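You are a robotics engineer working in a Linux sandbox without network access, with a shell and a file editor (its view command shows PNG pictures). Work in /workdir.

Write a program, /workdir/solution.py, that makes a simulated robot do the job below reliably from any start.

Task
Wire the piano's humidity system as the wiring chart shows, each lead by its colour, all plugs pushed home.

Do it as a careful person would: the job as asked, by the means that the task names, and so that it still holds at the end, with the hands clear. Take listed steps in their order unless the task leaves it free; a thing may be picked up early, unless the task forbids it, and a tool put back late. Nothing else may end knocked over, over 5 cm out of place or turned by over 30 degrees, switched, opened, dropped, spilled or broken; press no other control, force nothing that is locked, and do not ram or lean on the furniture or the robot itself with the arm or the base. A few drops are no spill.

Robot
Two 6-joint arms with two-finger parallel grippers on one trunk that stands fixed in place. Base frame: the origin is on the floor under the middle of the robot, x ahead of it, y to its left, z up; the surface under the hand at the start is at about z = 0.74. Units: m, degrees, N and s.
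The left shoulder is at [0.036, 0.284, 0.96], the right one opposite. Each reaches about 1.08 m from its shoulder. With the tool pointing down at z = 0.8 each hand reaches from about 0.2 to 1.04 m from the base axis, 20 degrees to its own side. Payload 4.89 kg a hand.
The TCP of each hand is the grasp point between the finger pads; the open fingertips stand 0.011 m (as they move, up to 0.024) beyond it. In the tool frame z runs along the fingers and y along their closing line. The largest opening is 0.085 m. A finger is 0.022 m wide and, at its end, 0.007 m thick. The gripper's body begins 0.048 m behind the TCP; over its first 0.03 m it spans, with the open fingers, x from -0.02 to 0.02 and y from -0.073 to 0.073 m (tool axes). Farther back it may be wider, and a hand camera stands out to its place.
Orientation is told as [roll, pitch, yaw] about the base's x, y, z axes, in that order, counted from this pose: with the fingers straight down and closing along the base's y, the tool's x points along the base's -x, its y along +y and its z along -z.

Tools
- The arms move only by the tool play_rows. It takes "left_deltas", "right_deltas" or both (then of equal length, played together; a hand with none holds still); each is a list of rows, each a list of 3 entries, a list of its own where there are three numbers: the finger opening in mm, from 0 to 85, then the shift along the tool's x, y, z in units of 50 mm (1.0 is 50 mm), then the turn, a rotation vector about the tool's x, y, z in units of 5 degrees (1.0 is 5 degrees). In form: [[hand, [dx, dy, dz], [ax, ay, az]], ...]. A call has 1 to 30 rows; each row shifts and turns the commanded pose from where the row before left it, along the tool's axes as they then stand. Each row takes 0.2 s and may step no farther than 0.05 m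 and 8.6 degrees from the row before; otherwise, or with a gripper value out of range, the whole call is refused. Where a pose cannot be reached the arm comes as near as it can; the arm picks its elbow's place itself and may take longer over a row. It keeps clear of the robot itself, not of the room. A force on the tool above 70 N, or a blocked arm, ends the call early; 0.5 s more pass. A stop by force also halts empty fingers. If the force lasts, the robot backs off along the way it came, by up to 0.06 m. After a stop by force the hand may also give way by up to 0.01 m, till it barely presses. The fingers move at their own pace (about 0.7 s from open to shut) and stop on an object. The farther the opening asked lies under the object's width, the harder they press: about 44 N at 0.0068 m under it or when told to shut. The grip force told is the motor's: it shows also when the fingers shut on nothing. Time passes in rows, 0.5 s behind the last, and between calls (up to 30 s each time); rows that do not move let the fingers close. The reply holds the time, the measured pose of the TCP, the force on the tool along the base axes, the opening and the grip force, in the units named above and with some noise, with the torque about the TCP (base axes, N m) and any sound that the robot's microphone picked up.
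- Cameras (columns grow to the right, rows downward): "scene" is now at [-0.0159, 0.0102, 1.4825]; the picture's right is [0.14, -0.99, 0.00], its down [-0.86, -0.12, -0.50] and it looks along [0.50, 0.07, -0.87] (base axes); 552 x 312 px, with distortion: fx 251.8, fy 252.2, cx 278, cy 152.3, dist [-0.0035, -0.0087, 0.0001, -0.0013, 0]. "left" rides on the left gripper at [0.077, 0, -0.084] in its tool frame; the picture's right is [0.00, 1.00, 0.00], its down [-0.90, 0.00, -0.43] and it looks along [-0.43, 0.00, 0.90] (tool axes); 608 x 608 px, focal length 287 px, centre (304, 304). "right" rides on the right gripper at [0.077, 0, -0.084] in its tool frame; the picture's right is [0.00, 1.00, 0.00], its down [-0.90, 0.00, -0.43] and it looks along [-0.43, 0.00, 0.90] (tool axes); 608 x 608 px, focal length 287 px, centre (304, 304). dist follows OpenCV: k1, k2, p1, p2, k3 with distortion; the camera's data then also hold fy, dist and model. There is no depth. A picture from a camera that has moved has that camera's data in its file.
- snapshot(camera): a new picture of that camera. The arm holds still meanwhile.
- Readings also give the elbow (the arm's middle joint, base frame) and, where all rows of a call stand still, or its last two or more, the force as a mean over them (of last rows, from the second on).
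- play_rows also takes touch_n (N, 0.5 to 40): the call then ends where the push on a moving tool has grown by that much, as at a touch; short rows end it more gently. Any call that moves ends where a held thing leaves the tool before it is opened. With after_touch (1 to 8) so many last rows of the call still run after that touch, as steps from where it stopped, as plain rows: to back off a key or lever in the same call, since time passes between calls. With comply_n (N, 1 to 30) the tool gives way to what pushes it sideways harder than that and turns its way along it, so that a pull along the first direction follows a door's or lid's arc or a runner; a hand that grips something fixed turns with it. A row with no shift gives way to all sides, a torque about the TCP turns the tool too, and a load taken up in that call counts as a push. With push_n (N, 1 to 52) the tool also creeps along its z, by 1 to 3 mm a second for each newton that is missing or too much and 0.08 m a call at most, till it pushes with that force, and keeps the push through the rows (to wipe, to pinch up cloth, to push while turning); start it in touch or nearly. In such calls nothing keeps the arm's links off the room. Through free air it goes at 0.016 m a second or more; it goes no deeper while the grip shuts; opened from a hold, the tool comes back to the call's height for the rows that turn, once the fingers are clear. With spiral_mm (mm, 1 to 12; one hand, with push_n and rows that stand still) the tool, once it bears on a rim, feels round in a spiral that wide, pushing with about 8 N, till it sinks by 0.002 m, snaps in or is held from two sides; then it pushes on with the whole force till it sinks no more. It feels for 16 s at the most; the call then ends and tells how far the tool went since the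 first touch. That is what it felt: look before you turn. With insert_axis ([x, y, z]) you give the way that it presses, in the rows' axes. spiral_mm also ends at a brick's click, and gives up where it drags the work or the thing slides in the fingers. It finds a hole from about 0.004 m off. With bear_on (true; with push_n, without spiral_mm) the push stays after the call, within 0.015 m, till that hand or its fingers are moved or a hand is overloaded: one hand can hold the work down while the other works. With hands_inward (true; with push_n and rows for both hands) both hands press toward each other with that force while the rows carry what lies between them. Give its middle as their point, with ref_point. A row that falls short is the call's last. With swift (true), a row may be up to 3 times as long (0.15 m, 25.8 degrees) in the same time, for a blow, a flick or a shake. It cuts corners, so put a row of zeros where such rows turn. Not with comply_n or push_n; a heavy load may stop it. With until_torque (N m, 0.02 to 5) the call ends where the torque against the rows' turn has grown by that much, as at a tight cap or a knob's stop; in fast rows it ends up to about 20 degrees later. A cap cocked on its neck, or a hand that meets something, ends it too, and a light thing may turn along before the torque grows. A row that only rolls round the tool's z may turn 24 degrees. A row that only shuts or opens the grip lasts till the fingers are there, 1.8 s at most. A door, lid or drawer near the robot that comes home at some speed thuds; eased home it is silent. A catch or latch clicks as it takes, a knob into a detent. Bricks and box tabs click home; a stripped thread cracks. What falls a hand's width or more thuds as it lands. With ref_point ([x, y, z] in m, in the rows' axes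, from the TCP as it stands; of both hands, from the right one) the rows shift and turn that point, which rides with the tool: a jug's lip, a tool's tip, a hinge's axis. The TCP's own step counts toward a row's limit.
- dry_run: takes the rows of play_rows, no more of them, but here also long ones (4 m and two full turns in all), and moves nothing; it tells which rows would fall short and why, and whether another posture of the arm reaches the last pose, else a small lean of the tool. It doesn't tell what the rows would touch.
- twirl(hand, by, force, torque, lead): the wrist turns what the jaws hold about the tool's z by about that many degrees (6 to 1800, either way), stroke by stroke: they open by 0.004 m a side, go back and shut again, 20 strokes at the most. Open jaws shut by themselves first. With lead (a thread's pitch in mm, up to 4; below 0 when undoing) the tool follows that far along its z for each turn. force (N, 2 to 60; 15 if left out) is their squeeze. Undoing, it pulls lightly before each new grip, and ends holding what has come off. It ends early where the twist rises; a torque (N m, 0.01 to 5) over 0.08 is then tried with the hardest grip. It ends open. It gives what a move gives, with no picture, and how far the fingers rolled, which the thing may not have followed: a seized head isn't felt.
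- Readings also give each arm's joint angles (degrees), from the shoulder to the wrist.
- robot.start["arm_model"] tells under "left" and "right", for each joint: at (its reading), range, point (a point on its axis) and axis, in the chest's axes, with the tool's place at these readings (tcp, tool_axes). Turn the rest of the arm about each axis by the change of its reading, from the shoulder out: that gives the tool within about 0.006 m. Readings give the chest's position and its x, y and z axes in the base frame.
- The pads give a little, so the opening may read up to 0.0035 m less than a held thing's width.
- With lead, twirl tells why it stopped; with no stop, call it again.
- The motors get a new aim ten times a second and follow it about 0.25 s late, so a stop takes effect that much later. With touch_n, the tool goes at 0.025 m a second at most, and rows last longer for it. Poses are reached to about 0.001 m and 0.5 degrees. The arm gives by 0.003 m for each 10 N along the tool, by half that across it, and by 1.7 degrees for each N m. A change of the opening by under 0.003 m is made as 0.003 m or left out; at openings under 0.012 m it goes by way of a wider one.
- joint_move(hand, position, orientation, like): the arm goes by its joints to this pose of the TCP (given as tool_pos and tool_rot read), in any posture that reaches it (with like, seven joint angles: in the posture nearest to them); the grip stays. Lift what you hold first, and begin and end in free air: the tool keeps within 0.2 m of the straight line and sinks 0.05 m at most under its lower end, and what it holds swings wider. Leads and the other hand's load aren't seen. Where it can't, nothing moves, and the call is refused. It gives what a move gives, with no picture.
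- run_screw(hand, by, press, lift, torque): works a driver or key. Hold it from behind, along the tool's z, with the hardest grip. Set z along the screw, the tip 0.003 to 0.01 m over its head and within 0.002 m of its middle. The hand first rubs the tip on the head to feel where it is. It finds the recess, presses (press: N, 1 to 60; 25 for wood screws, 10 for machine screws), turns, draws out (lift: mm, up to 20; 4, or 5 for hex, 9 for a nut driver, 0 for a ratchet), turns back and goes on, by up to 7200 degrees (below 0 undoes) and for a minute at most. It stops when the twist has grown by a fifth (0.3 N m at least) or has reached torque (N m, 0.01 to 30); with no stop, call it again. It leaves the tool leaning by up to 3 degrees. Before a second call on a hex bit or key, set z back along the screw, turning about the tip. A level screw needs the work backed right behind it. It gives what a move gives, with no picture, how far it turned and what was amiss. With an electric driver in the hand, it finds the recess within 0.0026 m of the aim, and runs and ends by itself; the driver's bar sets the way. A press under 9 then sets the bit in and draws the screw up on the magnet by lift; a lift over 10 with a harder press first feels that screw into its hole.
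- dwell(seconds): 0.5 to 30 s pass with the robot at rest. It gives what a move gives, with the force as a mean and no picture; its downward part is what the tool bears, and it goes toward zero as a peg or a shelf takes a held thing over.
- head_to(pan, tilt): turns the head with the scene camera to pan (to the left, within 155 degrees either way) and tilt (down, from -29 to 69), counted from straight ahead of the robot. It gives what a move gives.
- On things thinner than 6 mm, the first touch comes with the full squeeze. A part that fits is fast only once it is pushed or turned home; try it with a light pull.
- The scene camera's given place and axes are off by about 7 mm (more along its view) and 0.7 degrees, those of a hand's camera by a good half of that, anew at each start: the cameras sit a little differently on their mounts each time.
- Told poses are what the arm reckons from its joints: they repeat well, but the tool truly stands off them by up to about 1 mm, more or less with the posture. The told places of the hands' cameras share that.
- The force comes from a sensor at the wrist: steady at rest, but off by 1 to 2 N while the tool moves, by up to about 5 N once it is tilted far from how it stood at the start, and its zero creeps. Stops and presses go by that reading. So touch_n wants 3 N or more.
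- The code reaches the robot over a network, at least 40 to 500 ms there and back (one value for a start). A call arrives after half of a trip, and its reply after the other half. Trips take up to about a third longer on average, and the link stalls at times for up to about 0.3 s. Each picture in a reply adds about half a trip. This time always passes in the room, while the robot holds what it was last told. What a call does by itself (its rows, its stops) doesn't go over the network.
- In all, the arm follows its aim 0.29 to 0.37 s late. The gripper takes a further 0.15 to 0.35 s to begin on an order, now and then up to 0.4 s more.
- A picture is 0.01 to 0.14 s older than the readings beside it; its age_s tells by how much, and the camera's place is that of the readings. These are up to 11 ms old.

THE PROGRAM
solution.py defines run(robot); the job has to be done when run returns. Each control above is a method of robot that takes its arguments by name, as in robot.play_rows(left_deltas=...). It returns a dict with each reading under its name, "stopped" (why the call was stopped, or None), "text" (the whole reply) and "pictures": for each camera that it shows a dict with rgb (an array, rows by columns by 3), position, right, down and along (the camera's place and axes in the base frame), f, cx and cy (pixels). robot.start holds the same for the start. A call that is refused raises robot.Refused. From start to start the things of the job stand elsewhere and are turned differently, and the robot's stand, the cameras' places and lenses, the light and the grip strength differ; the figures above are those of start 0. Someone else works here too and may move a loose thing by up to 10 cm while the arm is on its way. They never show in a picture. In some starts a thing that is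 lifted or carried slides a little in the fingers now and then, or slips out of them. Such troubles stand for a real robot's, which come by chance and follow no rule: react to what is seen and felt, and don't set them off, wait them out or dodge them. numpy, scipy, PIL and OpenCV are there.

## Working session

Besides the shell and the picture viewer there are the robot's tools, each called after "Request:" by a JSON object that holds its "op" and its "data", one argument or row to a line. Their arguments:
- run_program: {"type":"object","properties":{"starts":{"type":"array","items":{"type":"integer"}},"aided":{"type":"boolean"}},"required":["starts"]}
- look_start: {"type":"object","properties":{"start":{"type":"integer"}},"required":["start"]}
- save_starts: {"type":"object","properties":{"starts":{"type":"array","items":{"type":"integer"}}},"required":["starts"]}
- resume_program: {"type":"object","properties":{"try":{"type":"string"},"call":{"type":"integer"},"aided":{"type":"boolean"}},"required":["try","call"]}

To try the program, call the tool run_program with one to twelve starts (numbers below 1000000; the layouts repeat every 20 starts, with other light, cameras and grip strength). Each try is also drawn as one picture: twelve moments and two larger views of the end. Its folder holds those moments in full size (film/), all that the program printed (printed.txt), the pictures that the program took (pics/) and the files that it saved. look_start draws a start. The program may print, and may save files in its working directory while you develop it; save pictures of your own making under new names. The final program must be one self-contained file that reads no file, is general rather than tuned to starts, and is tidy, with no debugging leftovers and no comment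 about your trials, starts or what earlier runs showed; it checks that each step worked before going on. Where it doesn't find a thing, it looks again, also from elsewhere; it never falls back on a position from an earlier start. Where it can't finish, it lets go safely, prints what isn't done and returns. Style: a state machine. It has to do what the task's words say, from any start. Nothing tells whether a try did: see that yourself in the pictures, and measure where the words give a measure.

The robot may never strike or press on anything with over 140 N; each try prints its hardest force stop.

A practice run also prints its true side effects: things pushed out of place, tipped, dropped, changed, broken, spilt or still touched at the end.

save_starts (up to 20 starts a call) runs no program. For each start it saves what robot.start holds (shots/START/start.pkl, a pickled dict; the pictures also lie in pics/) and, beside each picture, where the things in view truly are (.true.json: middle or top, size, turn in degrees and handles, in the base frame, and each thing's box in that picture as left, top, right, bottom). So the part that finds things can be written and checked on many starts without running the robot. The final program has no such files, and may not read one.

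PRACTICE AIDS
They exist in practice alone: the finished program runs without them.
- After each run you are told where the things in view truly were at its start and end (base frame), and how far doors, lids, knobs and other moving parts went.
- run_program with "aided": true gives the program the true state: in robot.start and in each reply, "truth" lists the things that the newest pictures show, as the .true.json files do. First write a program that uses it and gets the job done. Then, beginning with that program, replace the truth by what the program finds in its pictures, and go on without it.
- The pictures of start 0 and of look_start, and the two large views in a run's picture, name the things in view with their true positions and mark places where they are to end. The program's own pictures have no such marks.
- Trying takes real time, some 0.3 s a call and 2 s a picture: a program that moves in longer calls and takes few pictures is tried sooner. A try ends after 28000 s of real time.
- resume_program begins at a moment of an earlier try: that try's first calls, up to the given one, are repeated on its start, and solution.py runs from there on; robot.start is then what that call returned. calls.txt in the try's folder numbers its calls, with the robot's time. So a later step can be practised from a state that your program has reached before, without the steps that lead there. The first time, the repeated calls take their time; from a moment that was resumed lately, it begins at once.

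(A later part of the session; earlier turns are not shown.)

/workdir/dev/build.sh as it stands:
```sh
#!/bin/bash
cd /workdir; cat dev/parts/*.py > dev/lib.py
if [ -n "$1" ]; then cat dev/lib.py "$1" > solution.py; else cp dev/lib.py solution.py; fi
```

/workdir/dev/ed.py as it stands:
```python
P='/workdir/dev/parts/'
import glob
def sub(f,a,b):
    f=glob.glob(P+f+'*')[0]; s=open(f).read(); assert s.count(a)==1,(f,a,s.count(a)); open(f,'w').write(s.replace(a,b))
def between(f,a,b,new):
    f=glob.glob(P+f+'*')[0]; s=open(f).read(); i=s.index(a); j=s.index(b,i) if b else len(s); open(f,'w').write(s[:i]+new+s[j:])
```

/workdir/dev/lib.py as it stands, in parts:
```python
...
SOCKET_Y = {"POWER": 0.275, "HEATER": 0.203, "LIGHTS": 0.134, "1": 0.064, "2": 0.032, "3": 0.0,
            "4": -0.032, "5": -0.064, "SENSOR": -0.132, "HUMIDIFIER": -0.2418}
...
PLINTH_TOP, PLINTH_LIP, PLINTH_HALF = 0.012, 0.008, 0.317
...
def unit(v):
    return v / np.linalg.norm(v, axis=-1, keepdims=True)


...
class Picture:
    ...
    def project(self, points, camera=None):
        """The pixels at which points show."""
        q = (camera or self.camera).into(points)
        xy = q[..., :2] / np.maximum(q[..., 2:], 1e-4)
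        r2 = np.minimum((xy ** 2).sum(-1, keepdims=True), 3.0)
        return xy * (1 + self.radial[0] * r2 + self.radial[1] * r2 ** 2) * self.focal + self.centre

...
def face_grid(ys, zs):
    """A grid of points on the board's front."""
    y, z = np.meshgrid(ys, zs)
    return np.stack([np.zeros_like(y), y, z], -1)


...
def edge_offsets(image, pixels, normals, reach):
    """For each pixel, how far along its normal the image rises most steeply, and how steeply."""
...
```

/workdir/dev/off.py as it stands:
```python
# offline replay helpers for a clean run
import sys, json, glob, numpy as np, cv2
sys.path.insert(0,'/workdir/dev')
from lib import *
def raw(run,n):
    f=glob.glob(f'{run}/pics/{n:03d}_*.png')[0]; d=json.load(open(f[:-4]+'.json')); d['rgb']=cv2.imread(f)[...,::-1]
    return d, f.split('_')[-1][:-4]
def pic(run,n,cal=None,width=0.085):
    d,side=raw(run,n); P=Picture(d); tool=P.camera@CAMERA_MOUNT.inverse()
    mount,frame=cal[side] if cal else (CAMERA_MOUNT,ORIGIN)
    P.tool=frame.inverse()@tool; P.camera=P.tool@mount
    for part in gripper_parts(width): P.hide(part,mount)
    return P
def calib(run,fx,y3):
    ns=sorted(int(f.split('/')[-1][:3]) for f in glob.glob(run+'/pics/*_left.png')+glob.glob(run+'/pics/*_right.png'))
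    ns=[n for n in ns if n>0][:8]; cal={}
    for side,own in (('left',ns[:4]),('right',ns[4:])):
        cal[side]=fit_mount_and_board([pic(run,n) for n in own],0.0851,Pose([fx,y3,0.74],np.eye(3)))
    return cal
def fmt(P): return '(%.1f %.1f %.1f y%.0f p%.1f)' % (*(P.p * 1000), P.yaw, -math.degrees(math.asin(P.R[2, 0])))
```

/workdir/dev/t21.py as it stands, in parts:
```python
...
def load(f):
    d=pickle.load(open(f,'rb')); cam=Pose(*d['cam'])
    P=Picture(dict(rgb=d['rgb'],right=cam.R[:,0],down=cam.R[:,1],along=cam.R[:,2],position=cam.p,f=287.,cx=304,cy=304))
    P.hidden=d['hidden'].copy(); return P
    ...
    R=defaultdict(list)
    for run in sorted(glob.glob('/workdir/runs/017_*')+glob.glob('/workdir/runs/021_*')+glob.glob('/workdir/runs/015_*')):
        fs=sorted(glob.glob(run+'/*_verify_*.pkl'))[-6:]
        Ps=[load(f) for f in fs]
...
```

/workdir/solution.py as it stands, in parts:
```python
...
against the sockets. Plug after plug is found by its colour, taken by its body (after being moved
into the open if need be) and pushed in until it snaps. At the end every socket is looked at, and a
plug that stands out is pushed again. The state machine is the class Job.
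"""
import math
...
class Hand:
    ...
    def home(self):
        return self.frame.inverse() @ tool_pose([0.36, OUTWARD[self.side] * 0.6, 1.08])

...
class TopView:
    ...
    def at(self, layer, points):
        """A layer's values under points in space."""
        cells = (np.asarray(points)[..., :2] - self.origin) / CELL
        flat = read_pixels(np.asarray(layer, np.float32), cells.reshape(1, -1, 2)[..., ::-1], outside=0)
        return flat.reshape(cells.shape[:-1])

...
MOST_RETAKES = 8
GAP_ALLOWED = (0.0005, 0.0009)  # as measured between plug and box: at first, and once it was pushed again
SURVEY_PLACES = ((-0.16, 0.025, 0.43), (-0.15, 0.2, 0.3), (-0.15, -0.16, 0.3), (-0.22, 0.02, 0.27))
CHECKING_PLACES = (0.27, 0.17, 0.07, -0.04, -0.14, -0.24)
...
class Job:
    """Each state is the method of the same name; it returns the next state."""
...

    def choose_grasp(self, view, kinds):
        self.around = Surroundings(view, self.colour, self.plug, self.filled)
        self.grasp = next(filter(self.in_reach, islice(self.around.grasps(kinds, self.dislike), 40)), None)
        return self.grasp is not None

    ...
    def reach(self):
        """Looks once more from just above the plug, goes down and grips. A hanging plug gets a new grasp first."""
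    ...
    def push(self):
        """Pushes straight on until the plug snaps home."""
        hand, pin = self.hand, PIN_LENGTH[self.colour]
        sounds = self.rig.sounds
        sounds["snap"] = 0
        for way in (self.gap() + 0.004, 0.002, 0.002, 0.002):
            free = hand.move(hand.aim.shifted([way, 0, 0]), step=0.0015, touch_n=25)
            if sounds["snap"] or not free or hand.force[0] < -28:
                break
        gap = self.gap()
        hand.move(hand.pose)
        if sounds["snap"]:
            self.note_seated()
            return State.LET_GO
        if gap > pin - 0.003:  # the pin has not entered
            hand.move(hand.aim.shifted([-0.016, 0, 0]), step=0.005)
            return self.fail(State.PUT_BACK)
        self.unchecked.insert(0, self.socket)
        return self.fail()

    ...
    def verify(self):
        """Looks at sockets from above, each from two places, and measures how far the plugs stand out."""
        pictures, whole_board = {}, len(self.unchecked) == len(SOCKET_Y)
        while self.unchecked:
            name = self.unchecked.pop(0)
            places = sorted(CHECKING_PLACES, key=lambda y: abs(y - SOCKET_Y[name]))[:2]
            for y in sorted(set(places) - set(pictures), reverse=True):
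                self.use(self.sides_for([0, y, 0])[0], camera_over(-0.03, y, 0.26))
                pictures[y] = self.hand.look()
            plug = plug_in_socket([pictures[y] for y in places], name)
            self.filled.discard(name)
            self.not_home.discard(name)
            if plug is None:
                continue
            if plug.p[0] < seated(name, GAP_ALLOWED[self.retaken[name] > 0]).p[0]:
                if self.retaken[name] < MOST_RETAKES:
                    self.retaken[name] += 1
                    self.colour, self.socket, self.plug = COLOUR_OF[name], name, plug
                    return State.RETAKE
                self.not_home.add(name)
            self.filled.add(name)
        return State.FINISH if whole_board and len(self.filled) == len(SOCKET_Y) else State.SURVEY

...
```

```bash
cd /workdir/dev && cat > t22.py <<'EOF'
from t21 import *
def plinth_x(pictures,name,mode):
    ys=np.linspace(SOCKET_Y[name]-0.04,SOCKET_Y[name]+0.04,41)
    pts=face_grid(ys,[0.0])[0]-(PLINTH_LIP,0,0); xs=[]; sl=[]
    for P in pictures:
        px=P.project(pts); step=P.project(pts+(0.001,0,0))-px
        img=np.log((P.rgb[...,0]+25)/(P.rgb[...,2]+25)) if mode==0 else P.rgb[...,0]-P.rgb[...,2]
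        off,s=edge_offsets(img,px,unit(step),4.0)
        xs.append(np.median(off/np.linalg.norm(step,axis=1))); sl.append(np.median(s))
    return xs,sl
G=pickle.load(open('t21.pkl','rb'))
for mode in (0,1):
  R=defaultdict(list)
  for run in sorted(glob.glob('/workdir/runs/017_*')+glob.glob('/workdir/runs/021_*')+glob.glob('/workdir/runs/015_*')):
    Ps=[load(f) for f in sorted(glob.glob(run+'/*_verify_*.pkl'))[-6:]]
    for name in SOCKET_Y:
        two=sorted(Ps,key=lambda P:abs(P.camera.p[1]-SOCKET_Y[name]))[:2]
        xs,sl=plinth_x(two,name,mode); g=[r for r in G[name] if r[-1]==int(run[-2:])][0][0]
        R[name].append((g,*xs,*sl,int(run[-2:])))
  for n,r in R.items():
    r=np.array(r); e=r[:,1:3].mean(1); d=r[:,0]-e
    print('%-10s abs %.2f±%.2f edge %.2f±%.2f diff12 %.2f rel %.2f±%.2f low %s max %.1f slope min %.3f'%(n,r[:,0].mean(),r[:,0].std(),e.mean(),e.std(),(r[:,1]-r[:,2]).std(),d.mean(),d.std(),[(int(r[k,5]),round(float(d[k]),1)) for k in d.argsort()[:3]],d.max(),r[:,3:5].min()))
  print('58:',[round(float(np.mean([r[1:3] for r in R[n] if r[-1]==58])),1) for n in R])
print('58 top edge:',[round(float(np.mean([r[1:3] for r in G[n] if r[-1]==58])),1) for n in R])
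EOF
python3 t22.py
```

```text
POWER      abs 0.37±0.43 edge 1.73±1.68 diff12 1.38 rel -1.36±1.90 low [(25, -3.8), (58, -3.7), (24, -3.6)] max 2.5 slope min 0.003
HEATER     abs 0.16±0.38 edge 1.83±1.72 diff12 1.34 rel -1.67±1.91 low [(58, -4.5), (24, -3.9), (28, -3.6)] max 2.7 slope min 0.003
LIGHTS     abs 0.35±0.45 edge 2.02±1.41 diff12 1.68 rel -1.67±1.56 low [(26, -4.2), (65, -3.8), (64, -3.3)] max 1.6 slope min 0.003
1          abs 0.27±0.48 edge 1.75±1.21 diff12 1.87 rel -1.47±1.48 low [(65, -3.8), (58, -3.7), (35, -3.6)] max 1.2 slope min 0.003
2          abs 0.33±0.19 edge 1.38±1.01 diff12 2.08 rel -1.05±1.11 low [(25, -3.4), (35, -3.2), (55, -2.5)] max 0.8 slope min 0.004
3          abs 0.19±0.31 edge 1.27±1.12 diff12 2.05 rel -1.08±1.23 low [(25, -3.9), (64, -3.1), (35, -3.1)] max 0.8 slope min 0.004
4          abs 0.19±0.39 edge 1.21±1.18 diff12 1.76 rel -1.02±1.34 low [(25, -3.4), (35, -3.2), (26, -3.1)] max 1.4 slope min 0.003
5          abs 0.30±0.31 edge 1.32±1.34 diff12 1.80 rel -1.02±1.55 low [(33, -3.7), (53, -3.5), (20, -3.3)] max 2.0 slope min 0.004
SENSOR     abs 0.47±0.20 edge 1.49±1.25 diff12 2.00 rel -1.02±1.31 low [(27, -3.2), (22, -3.0), (56, -3.0)] max 1.2 slope min 0.002
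HUMIDIFIER abs 0.43±0.56 edge 1.17±1.47 diff12 1.55 rel -0.75±1.78 low [(20, -4.1), (27, -3.5), (29, -3.3)] max 2.1 slope min 0.003
58: [3.4, 3.4, 1.2, 2.2, 0.1, -0.2, 0.7, 0.2, 0.3, -0.1]
POWER      abs 0.37±0.43 edge 1.67±1.69 diff12 1.45 rel -1.30±1.91 low [(25, -3.8), (58, -3.7), (24, -3.6)] max 2.3 slope min 0.318
HEATER     abs 0.16±0.38 edge 1.69±1.76 diff12 1.18 rel -1.52±1.95 low [(58, -4.5), (24, -3.9), (28, -3.6)] max 2.9 slope min 0.322
LIGHTS     abs 0.35±0.45 edge 2.03±1.41 diff12 1.77 rel -1.68±1.54 low [(26, -4.2), (65, -3.8), (36, -3.3)] max 1.7 slope min 0.372
1          abs 0.27±0.48 edge 1.58±1.24 diff12 1.95 rel -1.31±1.51 low [(58, -3.9), (65, -3.8), (35, -3.6)] max 1.2 slope min 0.322
2          abs 0.33±0.19 edge 1.27±1.07 diff12 2.14 rel -0.94±1.16 low [(25, -3.4), (35, -3.2), (53, -2.5)] max 1.2 slope min 0.398
3          abs 0.19±0.31 edge 1.11±1.24 diff12 1.97 rel -0.93±1.34 low [(25, -3.9), (35, -3.5), (64, -3.4)] max 1.4 slope min 0.367
4          abs 0.19±0.39 edge 0.99±1.17 diff12 1.67 rel -0.80±1.30 low [(25, -3.4), (35, -3.2), (26, -2.9)] max 1.4 slope min 0.362
5          abs 0.30±0.31 edge 1.10±1.40 diff12 1.74 rel -0.80±1.59 low [(33, -3.7), (53, -3.5), (20, -3.3)] max 1.8 slope min 0.273
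SENSOR     abs 0.47±0.20 edge 1.18±1.31 diff12 1.90 rel -0.72±1.36 low [(27, -3.2), (22, -3.0), (56, -3.0)] max 1.4 slope min 0.289
HUMIDIFIER abs 0.43±0.56 edge 1.15±1.39 diff12 1.80 rel -0.72±1.73 low [(20, -4.1), (27, -3.5), (39, -3.3)] max 2.1 slope min 0.263
58: [3.4, 3.4, 1.2, 2.4, 0.1, 0.2, 0.4, -0.5, 0.4, -0.2]
58 top edge: [0.2, -1.5, -0.2, -0.8, -0.2, -0.2, -0.1, 0.1, 0.2, 0.7]
```

```bash
cd /workdir/dev && python3 - <<'EOF'
from ed import *
sub('50_','''GAP_ALLOWED = (0.0005, 0.0009)  # as measured between plug and box: at first, and once it was pushed again
''','''# The gap between plug and box that passes, by the number of retakes. The measure may be a millimetre off;
# a plug gets that doubt only after it was pushed twice more and put in anew.
GAP_ALLOWED = (0.0005, 0.0009, 0.0009, 0.0016)
''')
sub('50_','GAP_ALLOWED[self.retaken[name] > 0]','GAP_ALLOWED[min(self.retaken[name], 3)]')
sub('50_','''        """Pushes straight on until the plug snaps home."""
''','''        """Pushes straight on until the plug snaps home. Without a snap it is put back, or its socket looked at."""
''')
sub('50_','''    def choose_grasp(self, view, kinds):
''','''    def choose_grasp(self, view, kinds):
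        """Picks the best grasp within reach. False if there is none."""
''')
sub('00_','''into the open if need be) and pushed in until it snaps. At the end every socket is looked at, and a
plug that stands out is pushed again. The state machine is the class Job.
''','''into the open if need be) and pushed in until it snaps. At the end every socket is looked at, and a
plug that stands out is pushed again or put in anew. The state machine is the class Job.
''')
EOF
./build.sh && cd /workdir && awk 'length>120{print FNR": "length}' solution.py; grep -n "DBG\|pickle\|open(" solution.py; python3 -B -c "import solution; print('imports ok')"; sed -n '/# ---- states/,$p' solution.py | sed -n '/def carry/,$p'; cp solution.py dev/clean_022.py
```

```text
imports ok
    def carry(self):
        """Brings the plug before its socket and looks how it sits in the fingers."""
        hand, tool = self.hand, self.hand.aim
        axis = unit(self.plug.R[:, 0] @ tool.R * (1, 0, 1))
        self.held = Pose(tool.into(self.plug.p) * (1, 0, 1), np.stack([axis, [0, 1, 0], np.cross(axis, [0, 1, 0])], 1))
        stage = seated(self.socket, 0.08) @ self.held.inverse()
        guard = {"step": 0.025} if self.anchor() is None else {"step": 0.02, "touch_n": 7}
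        back = -0.01 * self.plug.R[:, 0]
        if not hand.move(tool.shifted(0.075 * UP + back), stage.shifted(0.04 * UP), stage, **guard):
            return self.fail(State.PUT_BACK)
        if not hand.holds_plug:
            return self.fail()
        picture = hand.look()
        plug, fit = fit_plug([picture], self.colour, picture.tool @ self.held, (0.002, 0.0007, 0.002, 3, 1))
        if fit > 0.3:
            slid = self.held.inverse() @ picture.tool.inverse() @ plug
            if np.linalg.norm(slid.p) > 0.0035 or slid.angle_to(ORIGIN) > 8:
                return self.fail(State.PUT_BACK)
            self.held = self.held @ slid
        return State.WIPE if self.retaken[self.socket] >= 3 else State.INSERT

    def wipe(self):
        """Draws the pin close along the front past the socket, down or else up, to move a cord that lies there."""
        far, near = seated(self.socket, 0.028), seated(self.socket, PIN_LENGTH[self.colour] + 0.0015)
        way = (0.02 if self.retaken[self.socket] < 6 else -0.02) * UP
        self.move_plug(far.shifted(way), near.shifted(way), near.shifted(-way), far.shifted(-way), step=0.005,
                       touch_n=12)
        return State.INSERT

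    def insert(self):
        """Brings the pin to its socket's mouth, from above, so as not to drive other cords against the front."""
        hand, before = self.hand, seated(self.socket, 0.028)
        if not self.move_plug((hand.aim @ self.held).shifted(0.035 * UP), before.shifted(0.035 * UP), before,
                              step=0.012):
            return self.fail(State.PUT_BACK)
        hole = find_socket(hand.look(), ORIGIN, self.socket)
        error = np.zeros(3) if hole is None else hole - (0, SOCKET_Y[self.socket], SOCKET_Z)
        mouth = seated(self.socket, PIN_LENGTH[self.colour] + 0.002).shifted(error)
        if self.move_plug(mouth, step=0.006) and hand.holds_plug:
            return State.PUSH
        return self.fail(State.PUT_BACK)

    def push(self):
        """Pushes straight on until the plug snaps home. Without a snap it is put back, or its socket looked at."""
        hand, pin = self.hand, PIN_LENGTH[self.colour]
        sounds = self.rig.sounds
        sounds["snap"] = 0
        for way in (self.gap() + 0.004, 0.002, 0.002, 0.002):
            free = hand.move(hand.aim.shifted([way, 0, 0]), step=0.0015, touch_n=25)
            if sounds["snap"] or not free or hand.force[0] < -28:
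                break
        gap = self.gap()
        hand.move(hand.pose)
        if sounds["snap"]:
            self.note_seated()
            return State.LET_GO
        if gap > pin - 0.003:  # the pin has not entered
            hand.move(hand.aim.shifted([-0.016, 0, 0]), step=0.005)
            return self.fail(State.PUT_BACK)
        self.unchecked.insert(0, self.socket)
        return self.fail()

    def put_back(self):
        """Lays the plug down where it was taken, to take it anew."""
        hand = self.hand
        if hand.holds_plug:
            start = hand.aim.shifted([min(0.0, -0.09 - hand.aim.p[0]), 0, 0])
            goal = self.grasp.tool.shifted(0.004 * UP)
            hand.move(start, start.shifted([0, 0, goal.p[2] + 0.07 - start.p[2]]), goal.shifted(0.07 * UP), goal,
                      step=0.02, touch_n=10)
        return State.LET_GO

    def let_go(self):
        """Opens the fingers a little and lifts them straight out."""
        hand = self.hand
        if hand.opening < hand.width + 0.001:
            hand.grip(min(max(hand.width + 0.008, 0.018), 0.04))
        hand.move(above(hand.aim), step=0.025)
        hand.opening = TRAVEL_OPENING
        return State.SURVEY

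    def verify(self):
        """Looks at sockets from above, each from two places, and measures how far the plugs stand out."""
        pictures, whole_board = {}, len(self.unchecked) == len(SOCKET_Y)
        while self.unchecked:
            name = self.unchecked.pop(0)
            places = sorted(CHECKING_PLACES, key=lambda y: abs(y - SOCKET_Y[name]))[:2]
            for y in sorted(set(places) - set(pictures), reverse=True):
                self.use(self.sides_for([0, y, 0])[0], camera_over(-0.03, y, 0.26))
                pictures[y] = self.hand.look()
            plug = plug_in_socket([pictures[y] for y in places], name)
            self.filled.discard(name)
            self.not_home.discard(name)
            if plug is None:
                continue
            if plug.p[0] < seated(name, GAP_ALLOWED[min(self.retaken[name], 3)]).p[0]:
                if self.retaken[name] < MOST_RETAKES:
                    self.retaken[name] += 1
                    self.colour, self.socket, self.plug = COLOUR_OF[name], name, plug
                    return State.RETAKE
                self.not_home.add(name)
            self.filled.add(name)
        return State.FINISH if whole_board and len(self.filled) == len(SOCKET_Y) else State.SURVEY

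    def retake(self):
        """Takes hold of a plug that is in its socket but not home: to push it, every third time to pull it out."""
        plug = Pose([self.plug.p[0], SOCKET_Y[self.socket], self.plug.p[2]], np.eye(3))
        self.grasp = Grasp("body", plug @ tips_at([-0.004, 0, -0.005], 14, 0), 0.024, 0.0)
        self.use(self.sides_for(plug.p)[0], above(self.grasp.tool))
        hand = self.hand
        hand.grip(self.grasp.opening)
        if hand.move(self.grasp.tool.shifted(0.02 * UP)) and hand.move(self.grasp.tool, step=0.004, touch_n=6):
            hand.grip(0.0)
            if abs(hand.width - PLUG_WIDTH[self.colour]) < 0.0015:
                self.held = hand.aim.inverse() @ plug
                hand.move(hand.aim.shifted((SOCKET_Z - plug.p[2]) * UP))
                return State.PUSH if self.retaken[self.socket] % 3 else State.PULL_OUT
        self.unchecked.insert(0, self.socket)
        return self.fail()

    def pull_out(self):
        """Draws the plug straight out, to put it in anew. Should that fail, it is put down before its socket."""
        hand = self.hand
        if not hand.move(hand.aim.shifted([-0.03, 0, 0]), step=0.003, touch_n=35):
            self.unchecked.insert(0, self.socket)
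            return self.fail()
        self.plug = hand.aim @ self.held
        self.grasp = replace(self.grasp, tool=hand.aim.shifted([-0.06, 0, PLUG_RADIUS - SOCKET_Z]))
        return State.CARRY

    def finish(self):
        """Leaves both hands empty and clear of the work."""
        if self.hand:
            self.put_back()
            self.let_go()
            self.hand.move(self.hand.home)
        return None


def run(robot):
    Job(robot).run()
```

Request:
{"op": "run_program", "data": {
  "starts": [200,201,202,203,204,205,206,207,208,209]
}}

```text
start 200: the program ran to its end; ended at 640 s after 279 calls; force stops 0; side effects: none; picture: runs/022_start200/film.png
truly, at the start (base frame, m): black lead middle [0.455, 0.086, 0.744]; black plug middle [0.401, 0.293, 0.747], turned 13.0 degrees; black plug middle [0.497, -0.122, 0.747], turned -177.0 degrees; red lead middle [0.42, -0.038, 0.743]; red plug middle [0.414, 0.176, 0.747], turned 1.0 degrees; red plug middle [0.425, -0.252, 0.747], turned -178.0 degrees; white lead middle [0.288, 0.006, 0.743]; white plug middle [0.292, 0.221, 0.747], turned -1.0 degrees; white plug middle [0.284, -0.21, 0.747], turned 179.0 degrees; yellow lead middle [0.466, -0.039, 0.743]; yellow plug middle [0.48, 0.17, 0.747], turned 14.0 degrees; yellow plug middle [0.462, -0.247, 0.747], turned -162.0 degrees; blue lead middle [0.376, -0.055, 0.743]; blue plug middle [0.37, 0.159, 0.747], turned 2.0 degrees; blue plug middle [0.382, -0.268, 0.747], turned -178.0 degrees; felt buffer middle [0.612, 0.35, 0.749], turned -90.0 degrees
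truly, at the end (base frame, m): black lead middle [0.442, 0.078, 0.765]; black plug middle [0.52, 0.229, 0.782], turned -87.0 degrees; black plug middle [0.521, -0.013, 0.782], turned -89.0 degrees; red lead middle [0.423, 0.041, 0.76]; red plug middle [0.52, 0.158, 0.782], turned -90.0 degrees; red plug middle [0.521, -0.077, 0.782], turned -90.0 degrees; white lead middle [0.41, 0.058, 0.761]; white plug middle [0.522, 0.089, 0.782], turned -90.0 degrees; white plug middle [0.522, 0.019, 0.781], turned -90.0 degrees; yellow lead middle [0.43, -0.102, 0.761]; yellow plug middle [0.523, -0.109, 0.782], turned -91.0 degrees; yellow plug middle [0.522, -0.177, 0.782], turned -90.0 degrees; blue lead middle [0.425, -0.166, 0.761]; blue plug middle [0.521, -0.045, 0.782], turned -90.0 degrees; blue plug middle [0.521, -0.287, 0.782], turned -90.0 degrees; polish bottle middle [0.325, -0.57, 0.799], turned -90.0 degrees

start 201: the program ran to its end; ended at 598 s after 258 calls; force stops 0; side effects: none; picture: runs/022_start201/film.png
truly, at the start (base frame, m): black lead middle [0.4, 0.102, 0.744]; black plug middle [0.394, 0.313, 0.747], turned -11.0 degrees; black plug middle [0.422, -0.109, 0.747], turned -180.0 degrees; red lead middle [0.51, 0.174, 0.743]; red plug middle [0.491, 0.387, 0.747], turned 5.0 degrees; red plug middle [0.531, -0.038, 0.747], turned -175.0 degrees; white lead middle [0.404, 0.034, 0.743]; white plug middle [0.415, 0.249, 0.747], turned -1.0 degrees; white plug middle [0.393, -0.181, 0.747], turned 177.0 degrees; yellow lead middle [0.566, 0.177, 0.743]; yellow plug middle [0.562, 0.393, 0.747], turned 1.0 degrees; yellow plug middle [0.571, -0.039, 0.747], turned -179.0 degrees; blue lead middle [0.503,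 0.059, 0.743]; blue plug middle [0.489, 0.273, 0.747], turned 4.0 degrees; blue plug middle [0.517, -0.154, 0.747], turned -176.0 degrees; key cleaner bottle middle [0.5, -0.42, 0.788], turned -90.0 degrees
truly, at the end (base frame, m): black lead middle [0.525, 0.259, 0.761]; black plug middle [0.621, 0.137, 0.782], turned -90.0 degrees; red lead middle [0.525, 0.185, 0.759]; red plug middle [0.621, 0.073, 0.782], turned -90.0 degrees; white lead middle [0.51, 0.208, 0.762]; white plug middle [0.623, 0.239, 0.782], turned -90.0 degrees; white plug middle [0.623, 0.169, 0.782], turned -90.0 degrees; yellow lead middle [0.518, 0.037, 0.76]; yellow plug middle [0.623, 0.041, 0.782], turned -91.0 degrees; yellow plug middle [0.622, -0.027, 0.782], turned -90.0 degrees; blue lead middle [0.524, -0.017, 0.764]; blue plug middle [0.621, 0.105, 0.782], turned -90.0 degrees; blue plug middle [0.62, -0.137, 0.782], turned -90.0 degrees; key brush middle [0.425, -0.585, 0.77], turned -70.0 degrees; brass paste tin middle [0.425, -0.495, 0.761], turned -90.0 degrees; polish bottle middle [0.425, -0.42, 0.799], turned -90.0 degrees

start 202: the program ran to its end; ended at 633 s after 341 calls; force stops 0; side effects: none; picture: runs/022_start202/film.png
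truly, at the start (base frame, m): black lead middle [0.449, 0.037, 0.743]; black plug middle [0.443, 0.25, 0.747], turned 0.0 degrees; black plug middle [0.476, -0.174, 0.747], turned -165.0 degrees; red lead middle [0.509, 0.054, 0.743]; red plug middle [0.477, 0.265, 0.747], turned 9.0 degrees; red plug middle [0.543, -0.157, 0.747], turned -171.0 degrees; white lead middle [0.354, -0.008, 0.743]; white plug middle [0.354, 0.207, 0.747], turned 0.0 degrees; white plug middle [0.353, -0.224, 0.747], turned 180.0 degrees; yellow lead middle [0.538, -0.067, 0.743]; yellow plug middle [0.556, 0.149, 0.747], turned -5.0 degrees; yellow plug middle [0.52, -0.282, 0.747], turned 175.0 degrees; blue lead middle [0.436, -0.106, 0.743]; blue plug middle [0.426, 0.108, 0.747], turned 3.0 degrees; blue plug middle [0.447, -0.32, 0.747], turned -177.0 degrees; felt buffer middle [0.662, 0.35, 0.749], turned -90.0 degrees
truly, at the end (base frame, m): black lead middle [0.475, 0.109, 0.761]; black plug middle [0.571, 0.23, 0.782], turned -89.0 degrees; black plug middle [0.571, -0.013, 0.782], turned -90.0 degrees; red lead middle [0.474, 0.034, 0.762]; red plug middle [0.571, 0.158, 0.782], turned 90.0 degrees; red plug middle [0.571, -0.077, 0.782], turned 90.0 degrees; white lead middle [0.459, 0.058, 0.762]; white plug middle [0.572, 0.089, 0.782], turned -90.0 degrees; white plug middle [0.572, 0.019, 0.782], turned -90.0 degrees; yellow lead middle [0.499, -0.103, 0.757]; yellow plug middle [0.573, -0.109, 0.782], turned -90.0 degrees; yellow plug middle [0.573, -0.177, 0.782], turned -90.0 degrees; blue lead middle [0.475, -0.165, 0.762]; blue plug middle [0.57, -0.045, 0.782], turned -90.0 degrees; blue plug middle [0.571, -0.287, 0.782], turned -91.0 degrees; polish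 bottle middle [0.375, -0.57, 0.799], turned -90.0 degrees

start 203: the program ran to its end; ended at 734 s after 374 calls; force stops 0; side effects: none; picture: runs/022_start203/film.png
truly, at the start (base frame, m): black lead middle [0.372, 0.213, 0.743]; black plug middle [0.338, 0.424, 0.747], turned 8.0 degrees; black plug middle [0.402, 0.002, 0.747], turned -171.0 degrees; red lead middle [0.509, 0.197, 0.743]; red plug middle [0.469, 0.407, 0.747], turned 10.0 degrees; red plug middle [0.553, -0.012, 0.747], turned -171.0 degrees; white lead middle [0.383, 0.054, 0.744]; white plug middle [0.382, 0.27, 0.747], turned -3.0 degrees; white plug middle [0.396, -0.161, 0.747], turned -176.0 degrees; yellow lead middle [0.531, 0.124, 0.743]; yellow plug middle [0.509, 0.339, 0.747], turned 6.0 degrees; yellow plug middle [0.552, -0.09, 0.747], turned -173.0 degrees; blue lead middle [0.466, 0.046, 0.743]; blue plug middle [0.436, 0.258, 0.747], turned 8.0 degrees; blue plug middle [0.497, -0.165, 0.747], turned -172.0 degrees; felt buffer middle [0.662, 0.5, 0.749], turned -90.0 degrees
truly, at the end (base frame, m): black lead middle [0.501, 0.255, 0.771]; black plug middle [0.57, 0.38, 0.782], turned -89.0 degrees; black plug middle [0.571, 0.137, 0.782], turned -90.0 degrees; red lead middle [0.473, 0.182, 0.76]; red plug middle [0.571, 0.308, 0.782], turned -90.0 degrees; red plug middle [0.57, 0.074, 0.782], turned -92.0 degrees; white lead middle [0.483, 0.15, 0.768]; white plug middle [0.572, 0.239, 0.782], turned -90.0 degrees; white plug middle [0.572, 0.169, 0.782], turned -90.0 degrees; yellow lead middle [0.47, 0.033, 0.761]; yellow plug middle [0.572, 0.041, 0.782], turned -90.0 degrees; yellow plug middle [0.572, -0.027, 0.782],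 turned -90.0 degrees; blue lead middle [0.476, -0.017, 0.758]; blue plug middle [0.571, 0.105, 0.782], turned -90.0 degrees; blue plug middle [0.571, -0.137, 0.782], turned -90.0 degrees; key brush middle [0.375, -0.585, 0.77], turned -70.0 degrees

start 204: the program ran to its end; ended at 580 s after 276 calls; force stops 0; side effects: none; picture: runs/022_start204/film.png
truly, at the start (base frame, m): black lead middle [0.379, -0.008, 0.743]; black plug middle [0.382, 0.206, 0.747], turned -1.0 degrees; black plug middle [0.374, -0.221, 0.747], turned 179.0 degrees; red lead middle [0.492, -0.049, 0.745]; red plug middle [0.493, 0.159, 0.747], turned 17.0 degrees; red plug middle [0.47, -0.26, 0.747], turned -176.0 degrees; white lead middle [0.368, -0.097, 0.743]; white plug middle [0.372, 0.118, 0.747], turned -2.0 degrees; white plug middle [0.364, -0.313, 0.747], turned 179.0 degrees; yellow lead middle [0.509, 0.063, 0.743]; yellow plug middle [0.5, 0.279, 0.747], turned 2.0 degrees; yellow plug middle [0.526, -0.152, 0.747], turned -173.0 degrees; blue lead middle [0.481, -0.033, 0.743]; blue plug middle [0.434, 0.175, 0.747], turned 3.0 degrees; blue plug middle [0.533, -0.239, 0.747], turned -167.0 degrees; key cleaner bottle middle [0.45, -0.57, 0.788], turned -90.0 degrees
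truly, at the end (base frame, m): black lead middle [0.475, 0.109, 0.761]; black plug middle [0.57, 0.23, 0.782], turned -90.0 degrees; black plug middle [0.571, -0.013, 0.782], turned -90.0 degrees; red lead middle [0.474, 0.033, 0.761]; red plug middle [0.571, 0.158, 0.782], turned -90.0 degrees; red plug middle [0.57, -0.077, 0.782], turned -89.0 degrees; white lead middle [0.46, 0.058, 0.762]; white plug middle [0.572, 0.089, 0.782], turned -91.0 degrees; white plug middle [0.572, 0.019, 0.782], turned -90.0 degrees; yellow lead middle [0.475, -0.106, 0.761]; yellow plug middle [0.573, -0.109, 0.782], turned -90.0 degrees; yellow plug middle [0.573, -0.177, 0.782], turned -90.0 degrees; blue lead middle [0.476, -0.157, 0.765]; blue plug middle [0.57, -0.045, 0.782], turned -90.0 degrees; blue plug middle [0.571, -0.286, 0.782], turned -91.0 degrees; polish bottle middle [0.375, -0.57, 0.799], turned -90.0 degrees

start 205: the program ran to its end; ended at 562 s after 294 calls; force stops 0; side effects: none; picture: runs/022_start205/film.png
truly, at the start (base frame, m): black lead middle [0.393, 0.242, 0.743]; black plug middle [0.459, 0.445, 0.747], turned -17.0 degrees; black plug middle [0.325, 0.039, 0.747], turned 162.0 degrees; red lead middle [0.426, 0.12, 0.743]; red plug middle [0.405, 0.332, 0.747], turned 12.0 degrees; red plug middle [0.426, -0.093, 0.747], turned -180.0 degrees; white lead middle [0.29, 0.075, 0.743]; white plug middle [0.297, 0.291, 0.747], turned -2.0 degrees; white plug middle [0.283, -0.14, 0.747], turned 178.0 degrees; yellow lead middle [0.491, 0.075, 0.743]; yellow plug middle [0.502, 0.29, 0.747], turned -3.0 degrees; yellow plug middle [0.479, -0.141, 0.747], turned 177.0 degrees; blue lead middle [0.373, 0.081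, 0.744]; blue plug middle [0.392, 0.294, 0.747], turned -5.0 degrees; blue plug middle [0.351, -0.131, 0.747], turned 174.0 degrees; felt buffer middle [0.612, 0.5, 0.749], turned -90.0 degrees
truly, at the end (base frame, m): black lead middle [0.45, 0.222, 0.774]; black plug middle [0.521, 0.38, 0.782], turned -90.0 degrees; black plug middle [0.521, 0.136, 0.782], turned -84.0 degrees; red lead middle [0.424, 0.188, 0.76]; red plug middle [0.521, 0.308, 0.782], turned -89.0 degrees; red plug middle [0.52, 0.073, 0.782], turned -89.0 degrees; white lead middle [0.409, 0.211, 0.764]; white plug middle [0.522, 0.239, 0.782], turned -90.0 degrees; white plug middle [0.522, 0.169, 0.783], turned -90.0 degrees; yellow lead middle [0.414, 0.022, 0.76]; yellow plug middle [0.523, 0.041, 0.782], turned -90.0 degrees; yellow plug middle [0.523, -0.027, 0.782], turned -90.0 degrees; blue lead middle [0.432, 0.005, 0.767]; blue plug middle [0.521, 0.105, 0.782], turned -90.0 degrees; blue plug middle [0.521, -0.137, 0.782], turned -91.0 degrees; key brush middle [0.325, -0.585, 0.77], turned -70.0 degrees

start 206: the program ran to its end; ended at 623 s after 299 calls; force stops 0; side effects: none; picture: runs/022_start206/film.png
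truly, at the start (base frame, m): black lead middle [0.469, 0.047, 0.743]; black plug middle [0.45, 0.26, 0.747], turned 6.0 degrees; black plug middle [0.484, -0.166, 0.747], turned -175.0 degrees; red lead middle [0.498, -0.085, 0.743]; red plug middle [0.497, 0.129, 0.747], turned 1.0 degrees; red plug middle [0.493, -0.299, 0.747], turned 178.0 degrees; white lead middle [0.29, -0.048, 0.743]; white plug middle [0.283, 0.167, 0.747], turned 2.0 degrees; white plug middle [0.296, -0.264, 0.747], turned -178.0 degrees; yellow lead middle [0.473, -0.076, 0.745]; yellow plug middle [0.515, 0.135, 0.747], turned -16.0 degrees; yellow plug middle [0.463, -0.291, 0.747], turned -180.0 degrees; blue lead middle [0.364, 0.033, 0.743]; blue plug middle [0.356, 0.247, 0.747], turned 2.0 degrees; blue plug middle [0.372, -0.181, 0.747], turned -178.0 degrees; felt buffer middle [0.612, 0.35, 0.749], turned -90.0 degrees
truly, at the end (base frame, m): black lead middle [0.426, 0.104, 0.762]; black plug middle [0.52, 0.23, 0.781], turned 91.0 degrees; black plug middle [0.521, -0.013, 0.782], turned 90.0 degrees; red lead middle [0.424, 0.038, 0.759]; red plug middle [0.52, 0.158, 0.782], turned -90.0 degrees; red plug middle [0.521, -0.077, 0.782], turned -90.0 degrees; white lead middle [0.41, 0.058, 0.76]; white plug middle [0.522, 0.089, 0.781], turned -90.0 degrees; white plug middle [0.522, 0.019, 0.781], turned -90.0 degrees; yellow lead middle [0.447, -0.082, 0.768]; yellow plug middle [0.523, -0.109, 0.782], turned -91.0 degrees; yellow plug middle [0.523, -0.177, 0.782], turned -90.0 degrees; blue lead middle [0.425, -0.167, 0.762]; blue plug middle [0.52, -0.045, 0.782], turned -90.0 degrees; blue plug middle [0.521, -0.287, 0.782], turned -90.0 degrees; polish bottle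 middle [0.325, -0.57, 0.799], turned -90.0 degrees

start 207: the program ran to its end; ended at 581 s after 291 calls; force stops 0; side effects: none; picture: runs/022_start207/film.png
truly, at the start (base frame, m): black lead middle [0.427, -0.013, 0.743]; black plug middle [0.416, 0.2, 0.747], turned 3.0 degrees; black plug middle [0.437, -0.227, 0.747], turned -177.0 degrees; red lead middle [0.607, 0.046, 0.744]; red plug middle [0.593, 0.258, 0.747], turned -2.0 degrees; red plug middle [0.597, -0.163, 0.747], turned 161.0 degrees; white lead middle [0.414, -0.095, 0.743]; white plug middle [0.406, 0.12, 0.747], turned 2.0 degrees; white plug middle [0.422, -0.31, 0.747], turned -178.0 degrees; yellow lead middle [0.595, -0.074, 0.743]; yellow plug middle [0.605, 0.141, 0.747], turned 7.0 degrees; yellow plug middle [0.577, -0.288, 0.747], turned 178.0 degrees; blue lead middle [0.498, -0.089, 0.743]; blue plug middle [0.474, 0.124, 0.747], turned 6.0 degrees; blue plug middle [0.521, -0.301, 0.747], turned -174.0 degrees; pedal box cover middle [0.532, 0.395, 0.768], turned 0.0 degrees
truly, at the end (base frame, m): black lead middle [0.525, 0.108, 0.762]; black plug middle [0.62, 0.23, 0.782], turned -90.0 degrees; black plug middle [0.621, -0.013, 0.782], turned -90.0 degrees; red lead middle [0.525, 0.04, 0.761]; red plug middle [0.621, 0.158, 0.782], turned 90.0 degrees; red plug middle [0.621, -0.077, 0.781], turned 92.0 degrees; white lead middle [0.51, 0.058, 0.762]; white plug middle [0.622, 0.089, 0.782], turned -90.0 degrees; white plug middle [0.622, 0.019, 0.782], turned -90.0 degrees; yellow lead middle [0.54, -0.107, 0.756]; yellow plug middle [0.623, -0.109, 0.782], turned -90.0 degrees; yellow plug middle [0.623, -0.177, 0.782],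 turned -90.0 degrees; blue lead middle [0.525, -0.166, 0.762]; blue plug middle [0.621, -0.045, 0.783], turned -89.0 degrees; blue plug middle [0.621, -0.287, 0.782], turned -90.0 degrees; polish bottle middle [0.425, -0.57, 0.799], turned -90.0 degrees

start 208: the program ran to its end; ended at 581 s after 294 calls; force stops 0; side effects: none; picture: runs/022_start208/film.png
truly, at the start (base frame, m): black lead middle [0.379, 0.192, 0.743]; black plug middle [0.352, 0.404, 0.747], turned 7.0 degrees; black plug middle [0.405, -0.021, 0.747], turned -173.0 degrees; red lead middle [0.465, 0.148, 0.743]; red plug middle [0.466, 0.362, 0.747], turned 0.0 degrees; red plug middle [0.465, -0.065, 0.747], turned 180.0 degrees; white lead middle [0.339, 0.082, 0.743]; white plug middle [0.329, 0.298, 0.747], turned 3.0 degrees; white plug middle [0.349, -0.133, 0.747], turned -177.0 degrees; yellow lead middle [0.532, 0.162, 0.743]; yellow plug middle [0.519, 0.377, 0.747], turned 3.0 degrees; yellow plug middle [0.545, -0.054, 0.747], turned -177.0 degrees; blue lead middle [0.43, 0.069, 0.743]; blue plug middle [0.441, 0.282, 0.747], turned -3.0 degrees; blue plug middle [0.42, -0.145, 0.747], turned 177.0 degrees; felt buffer middle [0.662, 0.5, 0.749], turned -90.0 degrees
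truly, at the end (base frame, m): black lead middle [0.475, 0.259, 0.76]; black plug middle [0.571, 0.137, 0.782], turned -85.0 degrees; red lead middle [0.476, 0.183, 0.759]; red plug middle [0.571, 0.073, 0.782], turned -90.0 degrees; white lead middle [0.459, 0.209, 0.761]; white plug middle [0.571, 0.239, 0.782], turned -90.0 degrees; white plug middle [0.572, 0.169, 0.781], turned -90.0 degrees; yellow lead middle [0.468, 0.038, 0.76]; yellow plug middle [0.573, 0.042, 0.782], turned -91.0 degrees; yellow plug middle [0.573, -0.027, 0.782], turned -90.0 degrees; blue lead middle [0.474, -0.017, 0.764]; blue plug middle [0.571, 0.105, 0.782], turned -90.0 degrees; blue plug middle [0.571, -0.137, 0.782], turned -90.0 degrees; key brush middle [0.375, -0.585, 0.77], turned -70.0 degrees; brass paste tin middle [0.375, -0.495, 0.761], turned -90.0 degrees; wax stick middle [0.445, -0.495, 0.767], turned -90.0 degrees

start 209: the program ran to its end; ended at 590 s after 279 calls; force stops 0; side effects: none; picture: runs/022_start209/film.png
truly, at the start (base frame, m): black lead middle [0.447, 0.053, 0.743]; black plug middle [0.446, 0.267, 0.747], turned 0.0 degrees; black plug middle [0.445, -0.16, 0.747], turned 180.0 degrees; red lead middle [0.518, 0.067, 0.743]; red plug middle [0.514, 0.281, 0.747], turned 1.0 degrees; red plug middle [0.523, -0.146, 0.747], turned -179.0 degrees; white lead middle [0.39, 0.103, 0.743]; white plug middle [0.393, 0.318, 0.747], turned -1.0 degrees; white plug middle [0.387, -0.113, 0.747], turned 179.0 degrees; yellow lead middle [0.553, 0.066, 0.743]; yellow plug middle [0.546, 0.282, 0.747], turned 2.0 degrees; yellow plug middle [0.559, -0.15, 0.747], turned -178.0 degrees; blue lead middle [0.589, 0.096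, 0.743]; blue plug middle [0.588, 0.31, 0.747], turned 0.0 degrees; blue plug middle [0.59, -0.118, 0.747], turned -180.0 degrees; felt buffer middle [0.712, 0.45, 0.749], turned -90.0 degrees
truly, at the end (base frame, m): black lead middle [0.525, 0.208, 0.762]; black plug middle [0.621, 0.33, 0.782], turned -90.0 degrees; black plug middle [0.621, 0.087, 0.783], turned -91.0 degrees; red lead middle [0.526, 0.134, 0.759]; red plug middle [0.621, 0.258, 0.782], turned -90.0 degrees; red plug middle [0.62, 0.023, 0.782], turned -90.0 degrees; white lead middle [0.509, 0.159, 0.761]; white plug middle [0.622, 0.189, 0.782], turned -90.0 degrees; white plug middle [0.622, 0.119, 0.781], turned -90.0 degrees; yellow lead middle [0.518, -0.016, 0.76]; yellow plug middle [0.623, -0.009, 0.782], turned -90.0 degrees; yellow plug middle [0.623, -0.077, 0.782], turned -90.0 degrees; blue lead middle [0.526, -0.058, 0.762]; blue plug middle [0.621, 0.055, 0.782], turned -89.0 degrees; blue plug middle [0.62, -0.187, 0.782], turned -90.0 degrees; key brush middle [0.425, -0.635, 0.77], turned -70.0 degrees
```

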